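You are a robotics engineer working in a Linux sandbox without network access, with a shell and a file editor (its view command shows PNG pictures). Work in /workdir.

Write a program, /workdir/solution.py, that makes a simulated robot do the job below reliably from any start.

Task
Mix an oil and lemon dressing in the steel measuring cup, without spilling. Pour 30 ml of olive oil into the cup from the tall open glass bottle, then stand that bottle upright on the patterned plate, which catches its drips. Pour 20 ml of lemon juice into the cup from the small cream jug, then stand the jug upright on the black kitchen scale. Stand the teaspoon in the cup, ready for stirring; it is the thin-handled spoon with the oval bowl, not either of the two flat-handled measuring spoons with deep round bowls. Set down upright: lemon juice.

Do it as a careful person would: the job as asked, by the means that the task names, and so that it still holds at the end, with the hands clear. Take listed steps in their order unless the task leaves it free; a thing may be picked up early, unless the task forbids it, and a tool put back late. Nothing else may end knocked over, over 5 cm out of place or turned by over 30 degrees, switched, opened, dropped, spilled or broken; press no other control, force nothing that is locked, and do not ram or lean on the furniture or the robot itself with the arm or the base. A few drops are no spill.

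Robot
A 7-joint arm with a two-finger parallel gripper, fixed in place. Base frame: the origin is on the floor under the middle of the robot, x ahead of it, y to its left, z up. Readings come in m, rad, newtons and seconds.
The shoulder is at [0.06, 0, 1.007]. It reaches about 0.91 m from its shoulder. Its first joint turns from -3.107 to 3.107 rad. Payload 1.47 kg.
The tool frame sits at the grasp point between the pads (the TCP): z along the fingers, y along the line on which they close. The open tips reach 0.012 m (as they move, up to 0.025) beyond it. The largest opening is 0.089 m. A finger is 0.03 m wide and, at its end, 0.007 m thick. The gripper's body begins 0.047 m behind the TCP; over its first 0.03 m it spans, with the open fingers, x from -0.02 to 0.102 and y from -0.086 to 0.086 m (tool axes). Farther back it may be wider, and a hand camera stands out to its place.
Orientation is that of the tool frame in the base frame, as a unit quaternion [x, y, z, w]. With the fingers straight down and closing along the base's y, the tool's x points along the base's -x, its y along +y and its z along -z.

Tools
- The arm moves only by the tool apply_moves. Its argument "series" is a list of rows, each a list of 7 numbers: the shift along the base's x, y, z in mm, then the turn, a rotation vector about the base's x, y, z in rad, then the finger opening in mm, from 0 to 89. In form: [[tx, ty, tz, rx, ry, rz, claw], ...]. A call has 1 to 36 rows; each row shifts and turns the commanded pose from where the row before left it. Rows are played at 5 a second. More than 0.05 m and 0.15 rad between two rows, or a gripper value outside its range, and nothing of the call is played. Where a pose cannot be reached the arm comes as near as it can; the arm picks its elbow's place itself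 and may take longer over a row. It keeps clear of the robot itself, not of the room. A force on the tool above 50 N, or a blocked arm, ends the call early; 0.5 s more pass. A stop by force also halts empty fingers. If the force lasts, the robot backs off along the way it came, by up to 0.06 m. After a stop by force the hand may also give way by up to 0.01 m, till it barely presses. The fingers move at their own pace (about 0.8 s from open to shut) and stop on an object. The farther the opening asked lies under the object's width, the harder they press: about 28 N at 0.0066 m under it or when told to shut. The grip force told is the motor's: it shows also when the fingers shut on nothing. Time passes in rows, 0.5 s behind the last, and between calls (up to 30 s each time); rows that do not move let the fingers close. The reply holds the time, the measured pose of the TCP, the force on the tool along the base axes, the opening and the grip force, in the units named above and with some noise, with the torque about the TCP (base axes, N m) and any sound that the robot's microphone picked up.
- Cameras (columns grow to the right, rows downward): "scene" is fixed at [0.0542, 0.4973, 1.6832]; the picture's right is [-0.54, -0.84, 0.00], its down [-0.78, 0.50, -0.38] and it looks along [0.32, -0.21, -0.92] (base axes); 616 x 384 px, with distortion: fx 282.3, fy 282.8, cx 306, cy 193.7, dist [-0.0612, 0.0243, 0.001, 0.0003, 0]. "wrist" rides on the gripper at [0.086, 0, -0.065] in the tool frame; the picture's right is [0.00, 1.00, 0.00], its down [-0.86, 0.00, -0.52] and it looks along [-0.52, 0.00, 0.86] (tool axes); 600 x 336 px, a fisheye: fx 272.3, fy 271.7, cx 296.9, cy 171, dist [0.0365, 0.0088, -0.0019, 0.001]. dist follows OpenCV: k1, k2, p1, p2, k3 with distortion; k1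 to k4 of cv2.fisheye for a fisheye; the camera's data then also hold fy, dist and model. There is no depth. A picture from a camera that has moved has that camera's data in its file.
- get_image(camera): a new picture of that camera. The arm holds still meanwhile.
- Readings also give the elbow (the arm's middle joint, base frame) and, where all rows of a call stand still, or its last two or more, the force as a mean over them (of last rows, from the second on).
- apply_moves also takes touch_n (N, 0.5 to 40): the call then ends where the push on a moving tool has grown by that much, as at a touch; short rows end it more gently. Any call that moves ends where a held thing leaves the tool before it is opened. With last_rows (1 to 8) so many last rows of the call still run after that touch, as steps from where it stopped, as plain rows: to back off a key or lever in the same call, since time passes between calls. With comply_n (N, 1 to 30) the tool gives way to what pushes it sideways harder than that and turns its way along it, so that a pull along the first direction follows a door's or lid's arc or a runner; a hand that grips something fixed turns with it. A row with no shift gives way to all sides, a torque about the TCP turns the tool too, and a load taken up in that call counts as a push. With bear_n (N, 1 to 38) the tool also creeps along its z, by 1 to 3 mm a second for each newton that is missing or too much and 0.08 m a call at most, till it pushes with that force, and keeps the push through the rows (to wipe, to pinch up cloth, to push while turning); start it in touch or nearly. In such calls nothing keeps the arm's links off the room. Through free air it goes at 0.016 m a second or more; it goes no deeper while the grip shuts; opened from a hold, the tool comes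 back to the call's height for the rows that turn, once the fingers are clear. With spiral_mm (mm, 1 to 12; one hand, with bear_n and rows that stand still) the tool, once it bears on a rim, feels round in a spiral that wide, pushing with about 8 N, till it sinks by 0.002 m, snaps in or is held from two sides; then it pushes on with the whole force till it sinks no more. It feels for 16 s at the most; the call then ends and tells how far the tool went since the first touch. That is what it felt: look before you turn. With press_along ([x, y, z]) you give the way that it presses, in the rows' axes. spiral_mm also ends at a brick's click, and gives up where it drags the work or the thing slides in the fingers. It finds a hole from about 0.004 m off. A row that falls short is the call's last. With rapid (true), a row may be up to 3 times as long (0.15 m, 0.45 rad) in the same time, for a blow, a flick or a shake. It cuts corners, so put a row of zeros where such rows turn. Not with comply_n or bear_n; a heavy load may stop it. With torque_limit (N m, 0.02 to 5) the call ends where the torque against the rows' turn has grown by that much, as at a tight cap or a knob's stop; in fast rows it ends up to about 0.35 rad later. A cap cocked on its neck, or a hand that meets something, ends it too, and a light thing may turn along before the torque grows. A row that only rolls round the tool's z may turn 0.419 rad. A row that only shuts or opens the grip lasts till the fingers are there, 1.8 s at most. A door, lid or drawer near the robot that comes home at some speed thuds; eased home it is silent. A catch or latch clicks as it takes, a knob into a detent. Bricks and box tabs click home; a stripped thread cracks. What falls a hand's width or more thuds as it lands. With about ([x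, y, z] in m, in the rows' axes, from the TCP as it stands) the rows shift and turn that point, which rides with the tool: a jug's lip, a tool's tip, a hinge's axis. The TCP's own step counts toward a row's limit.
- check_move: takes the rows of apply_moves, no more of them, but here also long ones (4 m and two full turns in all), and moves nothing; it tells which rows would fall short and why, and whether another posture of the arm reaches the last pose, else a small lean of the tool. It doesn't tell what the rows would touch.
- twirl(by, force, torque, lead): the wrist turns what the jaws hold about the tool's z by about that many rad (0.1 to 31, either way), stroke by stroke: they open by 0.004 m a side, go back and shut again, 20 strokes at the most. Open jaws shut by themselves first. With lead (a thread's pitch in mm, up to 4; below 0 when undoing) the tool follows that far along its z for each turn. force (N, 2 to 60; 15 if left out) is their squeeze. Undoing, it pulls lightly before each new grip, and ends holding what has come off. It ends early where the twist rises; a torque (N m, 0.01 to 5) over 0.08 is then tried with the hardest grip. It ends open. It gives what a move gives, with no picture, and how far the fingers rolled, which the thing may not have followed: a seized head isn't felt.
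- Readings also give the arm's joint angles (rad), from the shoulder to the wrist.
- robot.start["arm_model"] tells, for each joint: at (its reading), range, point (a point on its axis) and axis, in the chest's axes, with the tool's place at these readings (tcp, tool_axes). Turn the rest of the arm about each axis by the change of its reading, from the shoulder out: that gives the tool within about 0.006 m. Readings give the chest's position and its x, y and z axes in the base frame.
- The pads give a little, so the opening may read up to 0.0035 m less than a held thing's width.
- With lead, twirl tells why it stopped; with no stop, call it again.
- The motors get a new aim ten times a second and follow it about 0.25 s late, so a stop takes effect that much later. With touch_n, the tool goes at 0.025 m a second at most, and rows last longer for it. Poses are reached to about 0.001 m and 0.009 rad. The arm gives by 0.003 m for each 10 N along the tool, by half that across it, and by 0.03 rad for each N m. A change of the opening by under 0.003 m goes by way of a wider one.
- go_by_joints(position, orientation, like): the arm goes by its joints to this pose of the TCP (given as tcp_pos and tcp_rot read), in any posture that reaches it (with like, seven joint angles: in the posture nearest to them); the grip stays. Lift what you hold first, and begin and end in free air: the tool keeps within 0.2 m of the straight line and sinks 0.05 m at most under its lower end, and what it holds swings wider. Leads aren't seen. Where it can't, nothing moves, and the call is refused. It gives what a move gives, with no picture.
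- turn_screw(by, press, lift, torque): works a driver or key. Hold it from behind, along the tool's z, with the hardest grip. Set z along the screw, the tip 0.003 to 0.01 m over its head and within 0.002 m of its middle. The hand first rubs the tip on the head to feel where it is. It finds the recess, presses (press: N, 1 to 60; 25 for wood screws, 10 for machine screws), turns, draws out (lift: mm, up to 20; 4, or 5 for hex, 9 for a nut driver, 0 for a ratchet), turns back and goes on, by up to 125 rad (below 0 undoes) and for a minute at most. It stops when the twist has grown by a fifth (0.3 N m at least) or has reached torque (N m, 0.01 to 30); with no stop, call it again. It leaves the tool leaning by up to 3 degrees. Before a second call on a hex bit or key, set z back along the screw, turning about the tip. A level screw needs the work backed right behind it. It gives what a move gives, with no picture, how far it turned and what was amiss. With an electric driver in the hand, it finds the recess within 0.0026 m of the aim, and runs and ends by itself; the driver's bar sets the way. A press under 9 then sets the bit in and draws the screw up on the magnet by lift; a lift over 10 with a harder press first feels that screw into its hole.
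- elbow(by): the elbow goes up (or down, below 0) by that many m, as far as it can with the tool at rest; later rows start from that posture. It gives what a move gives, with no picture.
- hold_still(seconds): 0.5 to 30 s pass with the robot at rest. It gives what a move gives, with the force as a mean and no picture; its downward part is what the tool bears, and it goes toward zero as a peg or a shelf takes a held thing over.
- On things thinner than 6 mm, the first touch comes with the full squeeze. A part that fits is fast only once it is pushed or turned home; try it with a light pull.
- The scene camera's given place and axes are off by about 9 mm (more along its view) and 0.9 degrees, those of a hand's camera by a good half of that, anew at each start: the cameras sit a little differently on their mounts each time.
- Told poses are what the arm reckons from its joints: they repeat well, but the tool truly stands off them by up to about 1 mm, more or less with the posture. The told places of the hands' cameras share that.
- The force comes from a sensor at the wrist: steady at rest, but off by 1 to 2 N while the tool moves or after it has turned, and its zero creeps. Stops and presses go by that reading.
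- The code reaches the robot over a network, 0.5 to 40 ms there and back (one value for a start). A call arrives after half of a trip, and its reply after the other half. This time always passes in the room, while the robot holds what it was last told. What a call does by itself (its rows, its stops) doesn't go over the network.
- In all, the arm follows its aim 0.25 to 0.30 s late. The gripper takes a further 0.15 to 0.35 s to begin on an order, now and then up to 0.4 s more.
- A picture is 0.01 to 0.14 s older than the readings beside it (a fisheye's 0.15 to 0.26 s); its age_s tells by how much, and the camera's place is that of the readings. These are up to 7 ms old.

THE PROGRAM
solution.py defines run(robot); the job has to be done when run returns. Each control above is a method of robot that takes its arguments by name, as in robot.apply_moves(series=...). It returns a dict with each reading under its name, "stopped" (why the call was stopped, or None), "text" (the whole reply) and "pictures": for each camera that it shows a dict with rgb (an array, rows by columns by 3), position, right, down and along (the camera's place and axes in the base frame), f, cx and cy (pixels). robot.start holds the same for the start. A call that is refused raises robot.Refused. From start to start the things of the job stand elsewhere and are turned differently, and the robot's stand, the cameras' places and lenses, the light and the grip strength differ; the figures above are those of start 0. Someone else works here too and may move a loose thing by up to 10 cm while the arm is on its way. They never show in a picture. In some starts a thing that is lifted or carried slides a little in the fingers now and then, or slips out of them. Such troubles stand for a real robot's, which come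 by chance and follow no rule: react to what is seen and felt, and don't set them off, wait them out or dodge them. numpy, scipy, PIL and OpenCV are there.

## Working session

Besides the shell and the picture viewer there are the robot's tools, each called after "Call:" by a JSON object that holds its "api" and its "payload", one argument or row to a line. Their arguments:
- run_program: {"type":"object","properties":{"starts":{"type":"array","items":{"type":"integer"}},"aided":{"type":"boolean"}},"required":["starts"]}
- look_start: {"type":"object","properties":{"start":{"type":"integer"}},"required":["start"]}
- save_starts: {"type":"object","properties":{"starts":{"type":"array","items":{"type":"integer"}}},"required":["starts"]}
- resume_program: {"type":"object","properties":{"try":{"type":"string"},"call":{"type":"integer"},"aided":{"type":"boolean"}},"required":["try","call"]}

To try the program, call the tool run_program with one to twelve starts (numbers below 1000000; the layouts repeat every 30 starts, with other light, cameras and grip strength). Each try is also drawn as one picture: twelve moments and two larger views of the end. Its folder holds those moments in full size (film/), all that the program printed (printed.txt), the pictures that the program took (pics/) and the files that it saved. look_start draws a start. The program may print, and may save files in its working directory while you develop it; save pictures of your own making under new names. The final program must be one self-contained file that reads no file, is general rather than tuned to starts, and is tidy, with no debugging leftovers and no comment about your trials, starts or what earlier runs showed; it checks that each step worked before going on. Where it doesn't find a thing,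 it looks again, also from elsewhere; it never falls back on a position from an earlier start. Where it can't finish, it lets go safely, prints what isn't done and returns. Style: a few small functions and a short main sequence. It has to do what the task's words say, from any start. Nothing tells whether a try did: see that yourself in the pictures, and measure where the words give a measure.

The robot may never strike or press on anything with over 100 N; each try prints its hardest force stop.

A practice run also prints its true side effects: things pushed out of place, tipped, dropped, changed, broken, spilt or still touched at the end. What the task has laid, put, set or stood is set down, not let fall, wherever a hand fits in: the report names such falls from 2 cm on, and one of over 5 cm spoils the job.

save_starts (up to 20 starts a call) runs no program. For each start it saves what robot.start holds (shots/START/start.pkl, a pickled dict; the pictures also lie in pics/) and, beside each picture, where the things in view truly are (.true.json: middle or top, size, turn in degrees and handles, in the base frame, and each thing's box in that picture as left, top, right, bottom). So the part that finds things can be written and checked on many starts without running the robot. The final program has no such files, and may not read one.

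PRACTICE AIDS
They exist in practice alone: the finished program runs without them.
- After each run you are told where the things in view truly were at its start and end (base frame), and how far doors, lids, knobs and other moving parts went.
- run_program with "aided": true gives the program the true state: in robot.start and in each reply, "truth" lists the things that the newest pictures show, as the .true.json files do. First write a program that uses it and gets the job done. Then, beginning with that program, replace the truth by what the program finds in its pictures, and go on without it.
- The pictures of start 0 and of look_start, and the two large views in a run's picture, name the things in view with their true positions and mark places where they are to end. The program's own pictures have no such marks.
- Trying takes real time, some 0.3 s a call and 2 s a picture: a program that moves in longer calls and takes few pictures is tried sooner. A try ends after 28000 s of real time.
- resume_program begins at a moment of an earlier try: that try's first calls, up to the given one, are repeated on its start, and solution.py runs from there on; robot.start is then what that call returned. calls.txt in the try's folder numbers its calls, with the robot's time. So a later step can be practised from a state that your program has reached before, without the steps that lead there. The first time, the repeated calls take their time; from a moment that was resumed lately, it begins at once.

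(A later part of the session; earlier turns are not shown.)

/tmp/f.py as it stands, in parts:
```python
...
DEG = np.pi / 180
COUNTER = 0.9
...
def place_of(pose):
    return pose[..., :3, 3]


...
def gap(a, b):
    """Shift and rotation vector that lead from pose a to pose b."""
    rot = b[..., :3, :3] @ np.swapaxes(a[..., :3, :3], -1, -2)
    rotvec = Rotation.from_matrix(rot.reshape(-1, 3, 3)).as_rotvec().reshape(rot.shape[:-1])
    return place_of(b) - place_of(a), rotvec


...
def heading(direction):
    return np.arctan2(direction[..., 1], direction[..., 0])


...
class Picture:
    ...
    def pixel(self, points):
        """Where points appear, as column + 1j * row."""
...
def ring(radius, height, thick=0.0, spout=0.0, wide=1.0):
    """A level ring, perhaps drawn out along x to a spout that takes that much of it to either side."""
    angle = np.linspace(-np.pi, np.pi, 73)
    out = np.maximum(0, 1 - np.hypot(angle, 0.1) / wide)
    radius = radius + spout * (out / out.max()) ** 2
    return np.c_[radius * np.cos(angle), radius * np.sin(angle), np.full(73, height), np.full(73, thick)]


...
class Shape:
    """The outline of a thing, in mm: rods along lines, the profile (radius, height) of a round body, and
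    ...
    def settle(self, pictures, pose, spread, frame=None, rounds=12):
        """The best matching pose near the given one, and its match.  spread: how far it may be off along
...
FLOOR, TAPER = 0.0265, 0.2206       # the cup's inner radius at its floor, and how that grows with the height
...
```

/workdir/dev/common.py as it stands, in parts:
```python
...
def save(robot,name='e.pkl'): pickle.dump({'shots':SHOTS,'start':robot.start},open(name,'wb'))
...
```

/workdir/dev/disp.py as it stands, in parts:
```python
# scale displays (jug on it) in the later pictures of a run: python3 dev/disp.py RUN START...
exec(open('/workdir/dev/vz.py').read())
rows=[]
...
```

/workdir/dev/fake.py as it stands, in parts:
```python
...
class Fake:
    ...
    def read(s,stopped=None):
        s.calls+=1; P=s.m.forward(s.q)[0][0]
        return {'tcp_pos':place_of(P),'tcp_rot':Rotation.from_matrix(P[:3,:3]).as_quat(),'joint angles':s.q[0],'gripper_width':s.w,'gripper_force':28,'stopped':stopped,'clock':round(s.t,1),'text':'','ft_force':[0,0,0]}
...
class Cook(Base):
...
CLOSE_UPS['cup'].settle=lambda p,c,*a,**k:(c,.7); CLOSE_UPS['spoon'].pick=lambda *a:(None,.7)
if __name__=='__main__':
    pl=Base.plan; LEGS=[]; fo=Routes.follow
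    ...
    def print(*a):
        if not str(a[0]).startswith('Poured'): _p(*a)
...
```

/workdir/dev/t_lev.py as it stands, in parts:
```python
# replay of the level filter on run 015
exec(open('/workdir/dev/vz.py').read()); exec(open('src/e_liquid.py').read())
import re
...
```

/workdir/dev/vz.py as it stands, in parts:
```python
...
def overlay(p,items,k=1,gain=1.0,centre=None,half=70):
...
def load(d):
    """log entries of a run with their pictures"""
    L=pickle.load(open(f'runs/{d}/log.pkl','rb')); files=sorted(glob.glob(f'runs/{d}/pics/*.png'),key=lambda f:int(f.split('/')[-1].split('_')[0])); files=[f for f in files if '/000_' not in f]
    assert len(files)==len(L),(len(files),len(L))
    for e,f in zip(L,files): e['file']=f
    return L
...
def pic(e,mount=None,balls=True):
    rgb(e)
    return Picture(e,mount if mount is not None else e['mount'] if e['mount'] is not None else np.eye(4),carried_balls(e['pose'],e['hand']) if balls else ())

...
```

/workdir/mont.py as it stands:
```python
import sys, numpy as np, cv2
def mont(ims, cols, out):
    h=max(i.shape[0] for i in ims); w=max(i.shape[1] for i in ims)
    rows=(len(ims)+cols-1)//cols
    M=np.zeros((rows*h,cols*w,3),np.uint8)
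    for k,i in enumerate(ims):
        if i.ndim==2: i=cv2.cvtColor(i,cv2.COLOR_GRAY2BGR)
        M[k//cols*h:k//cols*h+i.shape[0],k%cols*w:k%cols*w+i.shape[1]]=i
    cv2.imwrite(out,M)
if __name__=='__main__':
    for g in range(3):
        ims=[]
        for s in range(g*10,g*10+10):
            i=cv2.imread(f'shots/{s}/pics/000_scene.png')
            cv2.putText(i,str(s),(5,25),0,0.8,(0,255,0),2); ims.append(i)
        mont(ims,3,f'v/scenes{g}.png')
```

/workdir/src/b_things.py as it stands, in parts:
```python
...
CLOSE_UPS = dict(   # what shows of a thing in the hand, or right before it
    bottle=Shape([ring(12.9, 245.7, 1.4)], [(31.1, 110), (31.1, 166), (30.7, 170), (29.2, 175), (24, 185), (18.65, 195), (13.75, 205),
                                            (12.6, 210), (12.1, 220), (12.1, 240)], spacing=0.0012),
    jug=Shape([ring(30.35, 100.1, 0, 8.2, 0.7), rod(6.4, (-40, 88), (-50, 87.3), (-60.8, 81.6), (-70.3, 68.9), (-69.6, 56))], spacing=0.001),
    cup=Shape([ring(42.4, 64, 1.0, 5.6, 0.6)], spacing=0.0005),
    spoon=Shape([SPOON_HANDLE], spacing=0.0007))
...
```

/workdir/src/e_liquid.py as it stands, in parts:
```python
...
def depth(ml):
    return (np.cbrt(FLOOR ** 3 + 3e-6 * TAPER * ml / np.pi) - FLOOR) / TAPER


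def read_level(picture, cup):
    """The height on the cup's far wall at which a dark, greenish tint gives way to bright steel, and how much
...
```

View /workdir/v/s.png

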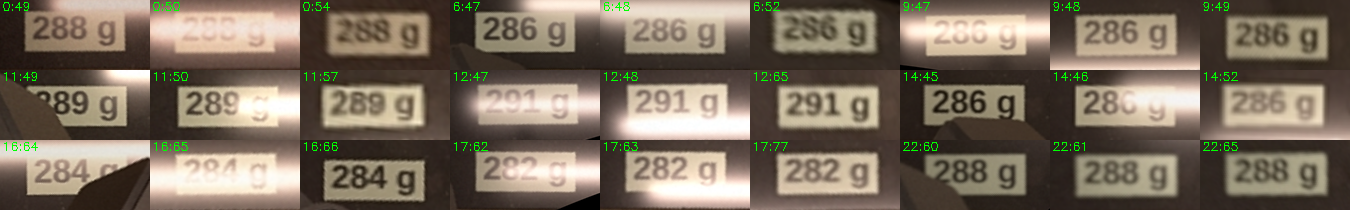

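```bash
cd /workdir; cat dev/vz.py | head -40; cat dev/lv5.py | head -30
```

```text
import sys,pickle,json,glob,time; sys.path[:0]=['.','dev']
for f in ('a_geom','b_see','b_things','c_plan'):
    try: exec(open(f'src/{f}.py').read())
    except FileNotFoundError: pass
from mont import mont
np.set_printoptions(precision=4,suppress=True,linewidth=170)
def tool_of(r): return shift(r['tcp_pos'])@turn(Rotation.from_quat(r['tcp_rot']).as_rotvec())
def overlay(p,items,k=1,gain=1.0,centre=None,half=70):
    im=np.clip(p.data['rgb'][...,::-1]*gain,0,255).astype('u1'); o=0
    if centre is not None:
        c=p.pixel(np.array(centre)); u,v=int(np.clip(c.real,-100,700)),int(np.clip(c.imag,-100,480)); im=cv2.copyMakeBorder(im,300,300,300,300,0)[v-half+300:v+half+300,u-half+300:u+half+300]; o=(u-half)+1j*(v-half)
    im=cv2.resize(im,None,fx=k,fy=k,interpolation=cv2.INTER_CUBIC)
    for sh,pose,col in items:
        P,D,ok=sh.edges(pose[None],p.position,1)
        for z in (p.pixel(P[ok>0])-o+0.5+0.5j)*k-0.5-0.5j:
            if abs(z)<1e4: cv2.circle(im,(int(round(z.real)),int(round(z.imag))),1 if k>1.5 else 0,col,-1)
    return im
def truth_poses(truth):
    T={x['name']:x for x in truth}; out={}
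    for key,n,off,add in (('bottle','olive oil bottle',0,0),('cup','steel measuring cup',0.015,0),('jug','lemon juice jug',-0.019,np.pi),('plate','salad plate',0,0),('scale','kitchen scale pan',0,np.pi/2),('spoon','teaspoon',0.0477,0),('salt','salt dish',0,0),('big','big measuring spoon',0,0),('small','small measuring spoon',0,0)):
        if n in T:
            t=T[n]; c=t.get('centre',t.get('top')); z=t['foot_top_z'][0] if 'foot_top_z' in t and key!='scale' else COUNTER
            out[key]=shift(c[0],c[1],z)@turn(Z,t['yaw']*DEG)@shift(off,0,0)@turn(Z,add)@shift(-0.0177*(key=='scale'),0,0)
    if 'kitchen scale' in T and 'scale' not in out:
        t=T['kitchen scale']; out['scale']=shift(*t['centre'][:2],COUNTER)@turn(Z,t['yaw']*DEG+np.pi/2)
    return out
def layout(S):
    W={}
    for c in ('scene','wrist'):
        t=json.load(open(f'shots/{S}/pics/000_{c}.true.json')); W.update(truth_poses(t if isinstance(t,list) else t['things']))
    return W
def load(d):
    """log entries of a run with their pictures"""
    L=pickle.load(open(f'runs/{d}/log.pkl','rb')); files=sorted(glob.glob(f'runs/{d}/pics/*.png'),key=lambda f:int(f.split('/')[-1].split('_')[0])); files=[f for f in files if '/000_' not in f]
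    assert len(files)==len(L),(len(files),len(L))
    for e,f in zip(L,files): e['file']=f
    return L
def rgb(e):
    if 'rgb' not in e: e['rgb']=cv2.imread(e['file'])[...,::-1].copy()
    return e
import sys; sys.argv=sys.argv[:1]; __name__='x'
exec(open('/workdir/dev/lv3.py').read())
D=[]
for S in G['015']:
    for n,es in series('015',S).items():
        c0=es[0]['cup']
        for k,e in enumerate(es):
            p=pic(e); fits=[CLOSE_UPS['cup'].settle([p],c0,[.002,.002,0,0,0,.03],rounds=16) for _ in range(4)]
            seen,m=max(fits,key=lambda f:f[1]); a=heading(place_of(c0)-p.position)
            sc=[((place_of(f[0])-place_of(seen))@turn(Z,a)[:3,:3]*1000)[0] for f in fits]
            oil,ju=G['015'][S]; V=None
            if n=='bottle' and k==len(es)-1 or n=='jug' and k==0: V=oil/.915
            if n=='jug' and k==len(es)-1 and ju: V=oil/.915+ju/1.03
            if n=='bottle' and k==0: V=0
            D.append(dict(S=S,n=n,k=k,i=e['i'],V=V,seen=seen,m=m,sc=sc,u=unwrap(p,place_of(seen)),old=e.get('level',e.get('tare')),pour=e.get('pour'),e={x:y for x,y in e.items() if x not in('truth','read')}))
pickle.dump(D,open('dev/lev015.pkl','wb'))
print(np.percentile([np.ptp(d['sc']) for d in D],[50,75,90,100]))
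```

```bash
cd /workdir; cat > dev/lv7.py <<'E'
# level readings of runs 015+016 under different rim fits -> dev/lev2.pkl
exec(open('/workdir/dev/vz.py').read()); exec(open('src/e_liquid.py').read())
D=[dict(run='015',S=d['S'],n=d['n'],k=d['k'],e=d['e'],pour=d['pour'],seen=d['seen']) for d in pickle.load(open('dev/lev015.pkl','rb'))]
for S in (3,7,9,22,0,6,8,11,12,14,16,17):
    K={}
    for i,e in enumerate(load(f'016_start{S}')):
        if 'level' in e:
            n=e['held']; K[n]=K.get(n,-1)+1
            D.append(dict(run='016',S=S,n=n,k=K[n],pour=e['pour'],seen=e['cup'],e={x:y for x,y in e.items() if x not in('truth',)}))
for d in D:
    p=pic(d['e']); d['fit']={}; d['h']={}
    for key,spread in (('xy',[.002,.002,0,0,0,.03]),('xyz',[.002,.002,.002,0,0,.03]),('all',[.002,.002,.002,.01,.01,.03])):
        f=max((CLOSE_UPS['cup'].settle([p],d['seen'],spread,rounds=18) for _ in range(3)),key=lambda f:f[1]); d['fit'][key]=f
        d['h'][key]=read_level(p,place_of(f[0]))[0]*1000
    d['e'].pop('rgb',None)
pickle.dump(D,open('dev/lev2.pkl','wb'))
E
time OMP_NUM_THREADS=1 python3 dev/lv7.py
cat > dev/lv8.py <<'E'
exec(open('/workdir/dev/vz.py').read()); exec(open('src/e_liquid.py').read())
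D=pickle.load(open('dev/lev2.pkl','rb')); SER={}
for d in D: SER.setdefault((d['run'],d['S']),{}).setdefault(d['n'],[]).append(d)
OIL={('015',k):v/.915 for k,v in {1:29,2:31,3:34,4:30,5:32,7:29,9:38,10:31,13:27,15:30,22:30,27:30}.items()}
JU={('015',k):v/1.03 for k,v in {1:23,2:21,4:20,5:19,10:20,13:26,15:24,27:21}.items()}
JU.update({('016',k):(310-v)/1.03 for k,v in {0:288,6:286,9:286,11:289,12:291,14:286,16:284,17:282,22:288}.items()})
def report(H,verbose=False):
    P,A,B,J=[],[],[],[]
    for key,s in SER.items():
        o=H(s['bottle'][-1]); t=OIL.get(key); j=H(s['jug'][0]) if 'jug' in s else None
        if j: P.append(j-o)
        if t: A.append(o-1000*depth(t))
        if t and j: B.append(j-1000*depth(t))
        if key in JU: J.append(H(s['jug'][-1])-j-1000*(depth(31+JU[key])-depth(31)))
        if verbose:
            def v(d):
                p=d['e']; eye=np.array(p['position']); r=place_of(d['seen'])+0.064*Z-eye; px=pic(p).pixel(place_of(d['seen'])+.03*Z)
                return 'd%3.0f el%2.0f px(%3.0f,%3.0f) dz%5.1f m%.2f'%(1000*norm(r),-np.arcsin(r[2]/norm(r))/DEG,px.real,px.imag,1000*(d['fit']['xyz'][0][2,3]-COUNTER),d['fit']['xy'][1])
            print(key,'empty %4.1f oil %.1f'%(H(s['bottle'][0]),o),'(%.1f)'%(A[-1] if t else 0),v(s['bottle'][-1]),*(('| %.1f %+.1f'%(j,j-o),v(s['jug'][0]),'J %.1f'%(J[-1] if key in JU else 0)) if j else ()))
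    print(' '.join('%s %.2f+-%.2f'%(n,np.mean(x),np.std(x)) for n,x in (('pair',P),('oil',A),('oil in jug view',B),('juice',J))))
if __name__=='__main__':
    report(lambda d:d['h']['xy'],True)
    for k in ('xyz','all'): report(lambda d:d['h'][k])
E
python3 dev/lv8.py
```

```text
('015', 1) empty  3.5 oil 15.6 (2.7) d168 el42 px(504,151) dz -0.8 m0.50 | 15.9 +0.3 d163 el51 px(148,114) dz  0.8 m0.65 J -1.2
('015', 2) empty  3.0 oil 16.2 (2.5) d164 el39 px(102,197) dz  1.2 m0.51 | 15.5 -0.7 d142 el47 px(130, 71) dz -0.2 m0.54 J -0.7
('015', 3) empty  5.3 oil 17.3 (2.4) d184 el42 px(477,161) dz  0.9 m0.62 | 17.9 +0.6 d146 el45 px(106, 97) dz  0.6 m0.60 J 0.0
('015', 4) empty  3.4 oil 15.6 (2.3) d185 el43 px(518,203) dz  0.9 m0.61 | 15.5 -0.1 d163 el49 px(435, 71) dz  1.2 m0.69 J -0.7
('015', 5) empty  3.9 oil 16.6 (2.5) d155 el51 px(504,158) dz -0.2 m0.71 | 16.0 -0.6 d171 el43 px(384, 80) dz -0.6 m0.69 J -0.8
('015', 7) empty  2.9 oil 15.2 (2.3) d165 el43 px(493,162) dz  1.0 m0.66
('015', 9) empty  4.8 oil 18.7 (2.2) d155 el40 px(504,210) dz  0.2 m0.60 | 18.5 -0.2 d180 el41 px(173, 97) dz  2.0 m0.66 J 0.0
('015', 10) empty  2.9 oil 15.8 (2.1) d169 el50 px(102,221) dz  0.4 m0.63 | 16.2 +0.4 d158 el52 px(424,111) dz  0.9 m0.71 J -0.9
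('015', 13) empty  2.9 oil 14.7 (2.6) d175 el45 px(480,223) dz  1.3 m0.57 | 14.3 -0.4 d171 el51 px(416,105) dz  1.0 m0.65 J -1.4
('015', 15) empty  3.1 oil 15.9 (2.6) d173 el42 px(103,121) dz  1.4 m0.52 | 16.3 +0.4 d131 el50 px(117,101) dz  0.8 m0.53 J -1.0
('015', 22) empty  2.3 oil 15.5 (2.2) d169 el50 px(104,214) dz  0.4 m0.79 | 14.8 -0.7 d160 el46 px(478,139) dz  0.4 m0.67 J 0.0
('015', 27) empty  3.1 oil 15.9 (2.6) d173 el48 px(490,160) dz  1.6 m0.71 | 15.3 -0.6 d144 el45 px(464,118) dz  1.3 m0.72 J -0.4
('016', 3) empty 32.0 oil 14.4 (0.0) d176 el48 px(498,187) dz  1.7 m0.56 | 13.6 -0.8 d165 el47 px(137,135) dz  0.4 m0.62 J 0.0
('016', 7) empty  3.1 oil 14.4 (0.0) d187 el45 px(494,114) dz  1.3 m0.60 | 15.2 +0.8 d171 el52 px(113,142) dz  0.7 m0.60 J 0.0
('016', 9) empty  3.5 oil 15.0 (0.0) d174 el51 px(513,221) dz  1.0 m0.56 | 14.9 -0.1 d170 el44 px(158,127) dz  1.9 m0.68 J -0.6
('016', 22) empty  3.6 oil 14.4 (0.0) d219 el53 px(498,194) dz  2.1 m0.66 | 13.7 -0.7 d169 el52 px(459,132) dz  0.6 m0.68 J -1.1
('016', 0) empty  4.3 oil 15.1 (0.0) d191 el49 px(511,195) dz  1.8 m0.60 | 14.7 -0.4 d164 el50 px(496,114) dz  0.5 m0.66 J -1.3
('016', 6) empty  3.3 oil 14.2 (0.0) d170 el39 px(513,204) dz -0.3 m0.53 | 14.2 +0.0 d172 el47 px(491,131) dz  0.9 m0.72 J -0.9
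('016', 8) empty  3.4 oil 14.8 (0.0) d179 el48 px(495,223) dz  1.2 m0.61 | 14.4 -0.4 d171 el43 px(399, 92) dz  0.8 m0.72 J 0.0
('016', 11) empty  2.9 oil 14.7 (0.0) d214 el43 px(508,190) dz  1.5 m0.58 | 14.7 +0.0 d168 el48 px(465,112) dz  2.7 m0.62 J -0.7
('016', 12) empty  3.4 oil 15.8 (0.0) d171 el47 px(502,207) dz  1.8 m0.71 | 16.5 +0.7 d158 el50 px(482, 83) dz  0.8 m0.69 J -0.9
('016', 14) empty  4.9 oil 16.0 (0.0) d170 el49 px(518,209) dz  1.3 m0.46 | 14.1 -1.9 d171 el51 px(506,115) dz  0.6 m0.70 J -1.6
('016', 16) empty  4.6 oil 14.8 (0.0) d162 el46 px(490,214) dz  1.1 m0.59 | 13.7 -1.1 d169 el42 px(118, 88) dz  0.7 m0.66 J -1.3
('016', 17) empty  2.7 oil 15.1 (0.0) d173 el41 px( 84,213) dz -0.5 m0.45 | 15.2 +0.1 d163 el47 px(427, 68) dz  1.2 m0.68 J -1.2
pair -0.23+-0.62 oil 2.40+-0.18 oil in jug view 2.26+-0.50 juice -0.99+-0.31
pair -0.16+-0.40 oil 2.26+-0.22 oil in jug view 2.14+-0.43 juice -1.03+-0.37
pair -0.29+-0.68 oil 2.35+-0.38 oil in jug view 2.14+-0.41 juice -1.01+-0.43
real	7m4.759s
user	6m50.558s
sys	0m9.069s
```

```bash
cd /workdir; cat > /tmp/t.py <<'E'
import sys; __name__='x'
exec(open('/workdir/dev/lv8.py').read())
ims=[]
for key,n,k in ((('016',14),'bottle',-1),(('016',14),'jug',0),(('016',16),'bottle',-1),(('016',16),'jug',0),(('016',9),'bottle',-1),(('016',12),'jug',0)):
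    d=SER[key][n][k]; p=pic(d['e']); cup=d['fit']['xy'][0]
    class L:
        def edges(s,poses,eye,ev):
            h=d['h']['xy']/1000; a=heading(place_of(cup)-p.position)+np.linspace(-.9,.9,9); r=FLOOR+TAPER*(h-.0015)
            P=place_of(cup)+np.c_[r*np.cos(a),r*np.sin(a),0*a+h]; return P[None],None,np.ones((1,9))
    sh=Shape([ring(42.4, 64, 1.0, 5.6, 0.6)], spacing=0.003)
    im=overlay(p,[(sh,cup,(0,0,255)),(L(),cup,(255,0,0))],2.6,1.0,place_of(cup)+.05*Z,92)
    cv2.putText(im,'%s %s %.1f %.1f'%(key[1],n,d['h']['xy'],d['h']['xyz']),(5,14),0,0.5,(0,255,255),1); ims.append(im)
cv2.imwrite('v/s.png',np.vstack([np.hstack(ims[:3]),np.hstack(ims[3:])]))
E
python3 /tmp/t.py
```

```text
(no output)
```

View /workdir/v/s.png

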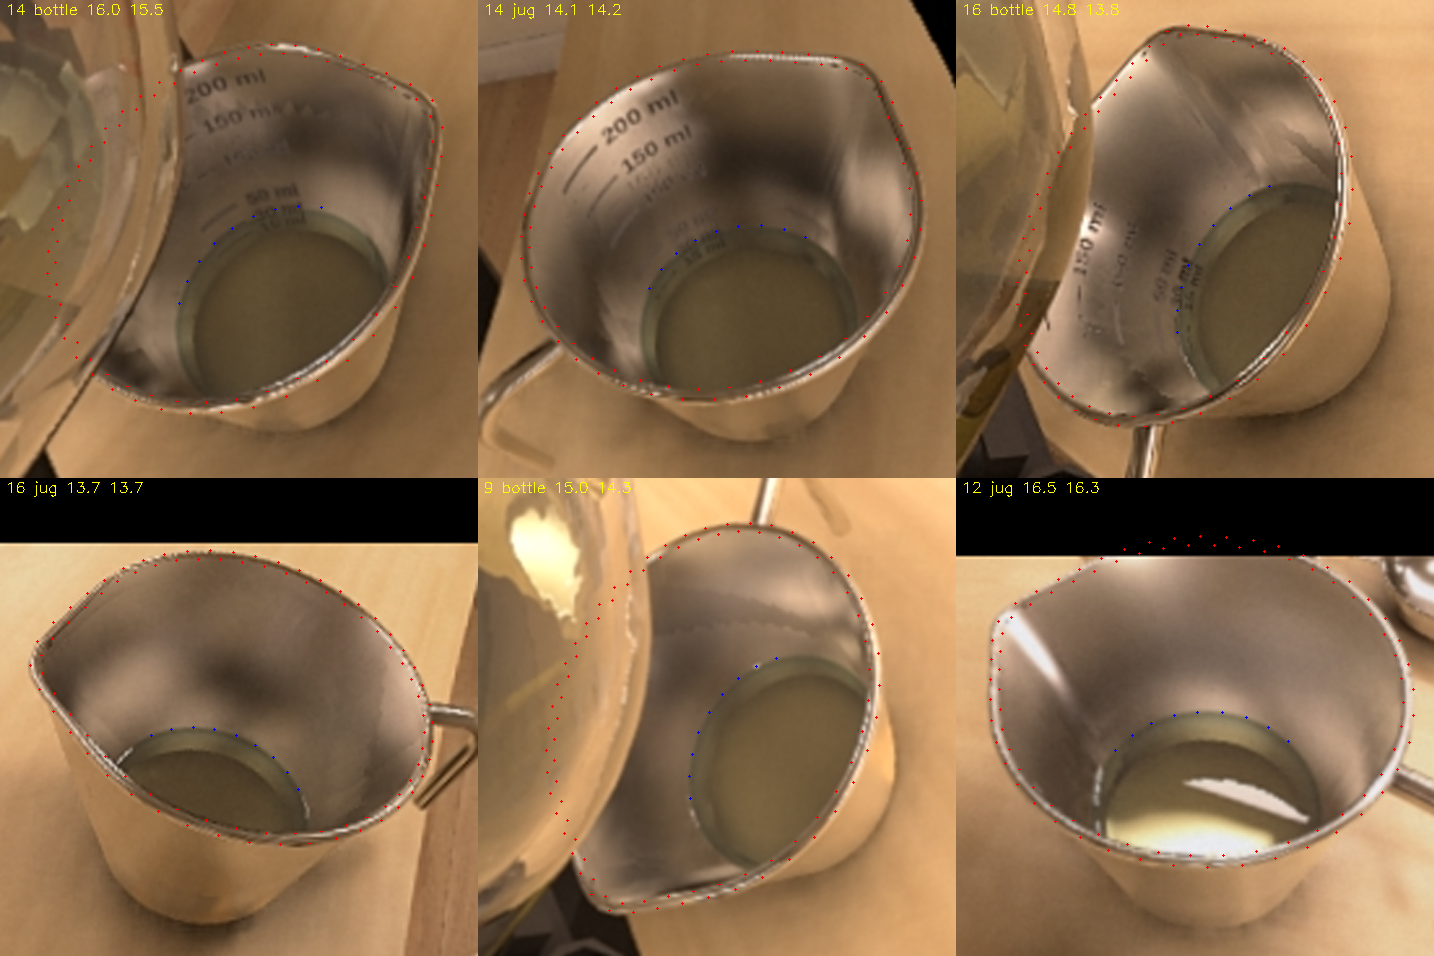

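```bash
cd /workdir
cat > dev/fl.py <<'E'
import sys; __name__='x'
exec(open('/workdir/dev/lv8.py').read())
from scipy.optimize import least_squares
def vol(h): return np.interp(h,1000*depth(np.arange(0,80,.1)),np.arange(0,80,.1))
for n in ('bottle','jug'):
    rows=[]; seg=-1
    for key,s in SER.items():
        if n not in s: continue
        ds=s[n]; H=[(d['h']['xyz']+d['h']['xy'])/2 for d in ds]; V=[0]
        for h in H[1:]:
            V.append(vol(h-2.3) if n=='bottle' else max(0,vol(h-H[0]+1.0+1000*depth(31))-31))
        seg+=1
        for k in range(1,len(ds)):
            if not ds[k]['pour']: continue
            sl=not np.allclose(ds[k]['e']['grip'],ds[k-1]['e']['grip']); w=abs(ds[k]['e']['read']['gripper_width']-ds[k-1]['e']['read']['gripper_width'])>.0003 if 'read' in ds[k]['e'] else False
            seg+=sl or w
            if (n=='bottle' and V[k]<3) or (n=='jug' and V[k]<3.5): V[k]=0 if abs(H[k]-H[0])<.4 or n=='bottle' else V[k]; continue
            rows.append((seg,*ds[k]['pour'],V[k-1],V[k],int(key[0]),key[1]))
    R=np.array(rows); segs,idx=np.unique(R[:,0],return_inverse=True); np.save(f'/tmp/fl_{n}.npy',np.c_[idx,R[:,1:]])
    deg,sec,v0,v1=R[:,1:5].T; sd=.25 if n=='bottle' else 1.0
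    for name,free in (('lin',[0,1,2,3]),('pow',[0,1,2,3,4]),('leadx',[0,1,2,3,5])):
        base=np.array([84,29,4.5,1.1,1,0] if n=='bottle' else [68,3.4,1.2,1.1,1,0.])
        def res(x,full=False):
            p=base.copy(); p[free]=x[:len(free)]; o=p[0]+x[len(free):]; ex=np.maximum(0,(deg-o[idx])*p[1]-v0)
            g=ex*(1-np.exp(-np.maximum(0,sec+p[3]+p[5]*ex/p[1])/p[2]*(ex/15+1e-9)**(p[4]-1)))
            r=(g-(v1-v0))/np.hypot(.7,.1*(v1-v0))
            return (p,r,g) if full else np.r_[r,x[len(free):]/sd]
        f=least_squares(res,np.r_[base[free],np.zeros(len(segs))],loss='soft_l1'); p,r,g=res(f.x,True)
        print(n,name,len(R),p.round(2),'cost %.1f'%f.cost,'rms %.2f'%np.std(g-(v1-v0)),'onset sd %.2f'%f.x[len(free):].std(),'short',np.mean((g-(v1-v0))[sec<.5]).round(2),'long-late',np.mean((g-(v1-v0))[(sec>1.4)&(v0>(20 if n=='bottle' else 12))]).round(2))
E
python3 dev/fl.py
```

```text
bottle lin 95 [83.83 24.94  3.52  0.42  1.    0.  ] cost 30.9 rms 1.02 onset sd 0.13 short 0.04 long-late -0.38
bottle pow 95 [83.64 24.7   5.72  0.47  1.33  0.  ] cost 30.1 rms 0.96 onset sd 0.12 short 0.05 long-late -0.37
bottle leadx 95 [83.73 24.84  4.34  0.19  1.    0.33] cost 30.2 rms 0.96 onset sd 0.12 short -0.01 long-late -0.35
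jug lin 64 [68.31  3.28  1.83  2.98  1.    0.  ] cost 40.9 rms 1.18 onset sd 1.26 short 0.63 long-late 0.03
jug pow 64 [68.49  3.26  1.35  1.99  0.16  0.  ] cost 39.4 rms 1.18 onset sd 1.23 short 0.58 long-late -0.1
jug leadx 64 [68.41  3.28  1.05  3.35  1.   -0.43] cost 39.6 rms 1.18 onset sd 1.25 short 0.62 long-late -0.02
```

```bash
cd /workdir
cat > /tmp/t.py <<'E'
import sys; __name__='x'
exec(open('/workdir/dev/lv8.py').read())
def vol(h): return np.interp(h,1000*depth(np.arange(0,80,.1)),np.arange(0,80,.1))
for key,s in SER.items():
    if 'jug' not in s or key[0]!='016': continue
    L=load(f'{key[0]}_start{key[1]}'); ds=s['jug']; H=[(d['h']['xyz']+d['h']['xy'])/2 for d in ds]
    idx=[i for i,e in enumerate(L) if e['held']=='jug' and 'level' in e]; i0=idx[0]
    while L[i0-1]['held']=='jug': i0-=1
    w0=L[i0]['read']['gripper_width']; nominal=L[i0]['grip']; first=L[i0+1]['first_grip']
    print(key,'w0 %.1f'%(1000*w0),'first-nominal',(gap(nominal,first)[1]/DEG).round(1),(1000*gap(nominal,first)[0]).round(1),'side',int(np.sign(nominal[1,2])),'pitch %.0f aside %.0f'%(-np.arcsin(nominal[2,2])/DEG,np.arcsin(nominal[0,2])/DEG))
    v0=0
    for k in range(1,len(ds)):
        v=max(0,vol(H[k]-H[0]+1.0+1000*depth(31))-31); deg,sec=ds[k]['pour']; e=L[idx[k]]; t=L[idx[k]-1]; f=1-np.exp(-(sec+.45)/.4)
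        g=e['grip']; ons=deg-(v0+(v-v0)/f)/3.3
        print('   pour %.1f v %.1f gain %.1f onset %.1f | w %.1f->%.1f'%(deg,v,v-v0,ons,1000*t['read']['gripper_width'],1000*e['read']['gripper_width']),(gap(first,g)[1]/DEG).round(1),'dz %.1f'%(1000*(g[2,3]-first[2,3])),'true roll %.1f'%(gap(nominal,g)[1][1]/DEG+ons-68.3), '' if v-v0>1.5 else '(bound)')
        v0=v
E
python3 /tmp/t.py
```

```text
('016', 3) w0 72.7 first-nominal [-0.  -0.  -1.1] [ 0.8 -0.8  0.2] side -1 pitch 23 aside 11
   pour 69.3 v 3.3 gain 3.3 onset 68.3 | w 70.0->70.0 [-4.6 -6.1  0.4] dz 7.0 true roll -6.1 
   pour 73.1 v 14.0 gain 10.7 onset 68.9 | w 70.0->70.0 [-4.6 -6.1  0.4] dz 7.0 true roll -5.6 
   pour 74.7 v 20.9 gain 6.9 onset 68.3 | w 70.0->70.0 [-4.6 -6.1  0.4] dz 7.0 true roll -6.1 
('016', 7) w0 72.9 first-nominal [-0.  -0.1  1.1] [-0.2  0.8  2.6] side -1 pitch 24 aside 2
   pour 70.0 v 5.5 gain 5.5 onset 68.3 | w 71.1->71.1 [-0.2 -2.5  0.5] dz 1.7 true roll -2.6 
   pour 72.3 v 13.3 gain 7.8 onset 68.3 | w 69.9->69.9 [-2.6 -5.  -0.5] dz 6.6 true roll -5.1 
   pour 74.2 v 19.7 gain 6.5 onset 68.2 | w 69.9->69.9 [-2.6 -5.  -0.5] dz 6.6 true roll -5.2 
('016', 9) w0 72.7 first-nominal [-0.1 -0.   0.3] [-0.7  0.4  0.7] side -1 pitch 24 aside 10
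   pour 70.0 v 6.6 gain 6.6 onset 68.0 | w 71.6->71.6 [-1.8 -2.1 -0.2] dz 3.2 true roll -2.5 
   pour 73.4 v 14.4 gain 7.8 onset 69.0 | w 71.6->71.6 [-1.8 -2.1 -0.2] dz 3.2 true roll -1.4 
   pour 74.5 v 24.0 gain 9.5 onset 67.2 | w 71.6->71.6 [-1.8 -2.1 -0.2] dz 3.2 true roll -3.3 
('016', 22) w0 73.3 first-nominal [-0.   0.1 -0.6] [-0.1 -0.2 -0.5] side 1 pitch 23 aside 2
   pour 69.8 v 7.8 gain 7.8 onset 67.4 | w 70.4->70.4 [ 2.2 -4.2 -1.4] dz 6.7 true roll -5.1 
   pour 72.9 v 18.1 gain 10.2 onset 67.4 | w 70.4->70.4 [ 2.2 -4.2 -1.4] dz 6.7 true roll -5.1 
   pour 74.0 v 21.2 gain 3.1 onset 67.4 | w 70.4->70.4 [ 2.2 -4.2 -1.4] dz 6.7 true roll -5.0 
('016', 0) w0 72.8 first-nominal [ 0.  -0.   0.2] [ 0.  -0.3 -0. ] side 1 pitch 22 aside 1
   pour 70.0 v 8.1 gain 8.1 onset 67.5 | w 70.4->70.4 [ 1.9 -3.8 -1.5] dz 7.3 true roll -4.7 
   pour 73.3 v 17.2 gain 9.1 onset 68.0 | w 70.4->70.4 [ 1.9 -3.8 -1.5] dz 7.3 true roll -4.1 
   pour 73.2 v 20.3 gain 3.1 onset 67.1 | w 70.4->70.4 [ 1.9 -3.8 -1.5] dz 7.3 true roll -5.1 
('016', 6) w0 72.7 first-nominal [ 0.1 -0.  -1.7] [ 0.4 -1.8  0.8] side 1 pitch 25 aside 3
   pour 69.7 v 2.6 gain 2.6 onset 68.9 | w 69.5->69.5 [18.8 -7.7 -2.8] dz 10.5 true roll -6.8 
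   pour 73.9 v 11.4 gain 8.8 onset 70.4 | w 69.5->69.5 [18.8 -7.7 -2.8] dz 10.5 true roll -5.4 
   pour 76.3 v 14.4 gain 3.0 onset 71.9 | w 69.5->69.1 [18.8 -7.7 -2.8] dz 10.5 true roll -3.8 
   pour 76.5 v 23.0 gain 8.6 onset 69.5 | w 69.1->69.1 [20.1 -8.2 -3.3] dz 10.1 true roll -6.7 
('016', 8) w0 72.3 first-nominal [ 0.1  0.1 -0.5] [ 1.2 -1.2  1.8] side 1 pitch 22 aside 5
   pour 70.4 v 10.3 gain 10.3 onset 67.3 | w 72.3->72.3 [0. 0. 0.] dz 0.0 true roll -1.0 
   pour 73.4 v 17.2 gain 7.0 onset 68.2 | w 72.3->72.3 [0. 0. 0.] dz 0.0 true roll -0.0 
   pour 74.1 v 17.1 gain -0.1 onset 68.9 | w 72.3->72.3 [0. 0. 0.] dz 0.0 true roll 0.7 (bound)
   pour 74.8 v 24.3 gain 7.2 onset 67.4 | w 72.3->72.3 [0. 0. 0.] dz 0.0 true roll -0.9 
('016', 11) w0 72.8 first-nominal [ 0.   0.1 -0.1] [ 0.9 -0.3  0.8] side 1 pitch 21 aside 1
   pour 70.6 v 9.0 gain 9.0 onset 67.9 | w 72.8->72.8 [0. 0. 0.] dz 0.0 true roll -0.3 
   pour 73.7 v 21.4 gain 12.4 onset 67.2 | w 72.8->72.8 [0. 0. 0.] dz 0.0 true roll -0.9 
('016', 12) w0 72.8 first-nominal [ 0.  -0.  -0.2] [0.2 0.3 0.1] side 1 pitch 23 aside 3
   pour 70.8 v 9.7 gain 9.7 onset 67.8 | w 72.8->72.8 [0. 0. 0.] dz 0.0 true roll -0.5 
   pour 73.4 v 16.2 gain 6.5 onset 68.4 | w 72.8->72.8 [0. 0. 0.] dz 0.0 true roll 0.1 
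   pour 73.3 v 19.0 gain 2.8 onset 67.5 | w 72.8->70.0 [0. 0. 0.] dz 0.0 true roll -0.8 
('016', 14) w0 72.4 first-nominal [ 0.  -0.1 -1.5] [ 0.8 -0.8  0.9] side 1 pitch 24 aside 3
   pour 70.4 v 6.4 gain 6.4 onset 68.5 | w 72.4->72.4 [0. 0. 0.] dz 0.0 true roll 0.0 
   pour 73.9 v 13.6 gain 7.1 onset 69.8 | w 72.4->72.4 [0. 0. 0.] dz 0.0 true roll 1.4 
   pour 75.5 v 20.9 gain 7.4 onset 69.0 | w 72.4->72.4 [0. 0. 0.] dz 0.0 true roll 0.6 
('016', 16) w0 73.1 first-nominal [-0.   0.1 -1.3] [ 0.2 -1.1  0.1] side -1 pitch 22 aside 1
   pour 70.7 v 9.5 gain 9.5 onset 67.8 | w 73.1->73.1 [0. 0. 0.] dz 0.0 true roll -0.4 
   pour 73.9 v 19.0 gain 9.4 onset 68.1 | w 73.1->73.1 [0. 0. 0.] dz 0.0 true roll -0.1 
   pour 73.9 v 19.4 gain 0.4 onset 67.9 | w 70.8->70.8 [-3.5 -5.9  2.9] dz 5.8 true roll -6.3 (bound)
   pour 74.4 v 19.7 gain 0.3 onset 68.4 | w 70.8->69.9 [-3.5 -5.9  2.9] dz 5.8 true roll -5.8 (bound)
   pour 75.5 v 18.2 gain -1.5 onset 70.2 | w 69.9->69.9 [-7.  -7.8  3.5] dz 9.2 true roll -5.9 (bound)
   pour 76.4 v 19.0 gain 0.7 onset 70.6 | w 69.9->69.6 [-7.  -7.8  3.5] dz 9.2 true roll -5.4 (bound)
   pour 77.3 v 19.0 gain 0.0 onset 71.6 | w 69.6->69.6 [-9.7 -7.8  4.6] dz 10.1 true roll -4.6 (bound)
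   pour 78.6 v 24.1 gain 5.1 onset 70.9 | w 69.6->69.6 [-9.7 -7.8  4.6] dz 10.1 true roll -5.3 
('016', 17) w0 72.5 first-nominal [-0.   0.1 -0.9] [ 0.9 -0.7  0.6] side 1 pitch 21 aside 3
   pour 69.8 v 5.5 gain 5.5 onset 68.1 | w 71.3->71.3 [-1.  -1.7 -1.2] dz 2.3 true roll -1.8 
   pour 73.1 v 16.6 gain 11.2 onset 68.1 | w 71.3->71.3 [-1.  -1.7 -1.2] dz 2.3 true roll -1.9 
   pour 74.0 v 26.9 gain 10.2 onset 65.7 | w 71.3->69.6 [-1.  -1.7 -1.2] dz 2.3 true roll -4.2 
```

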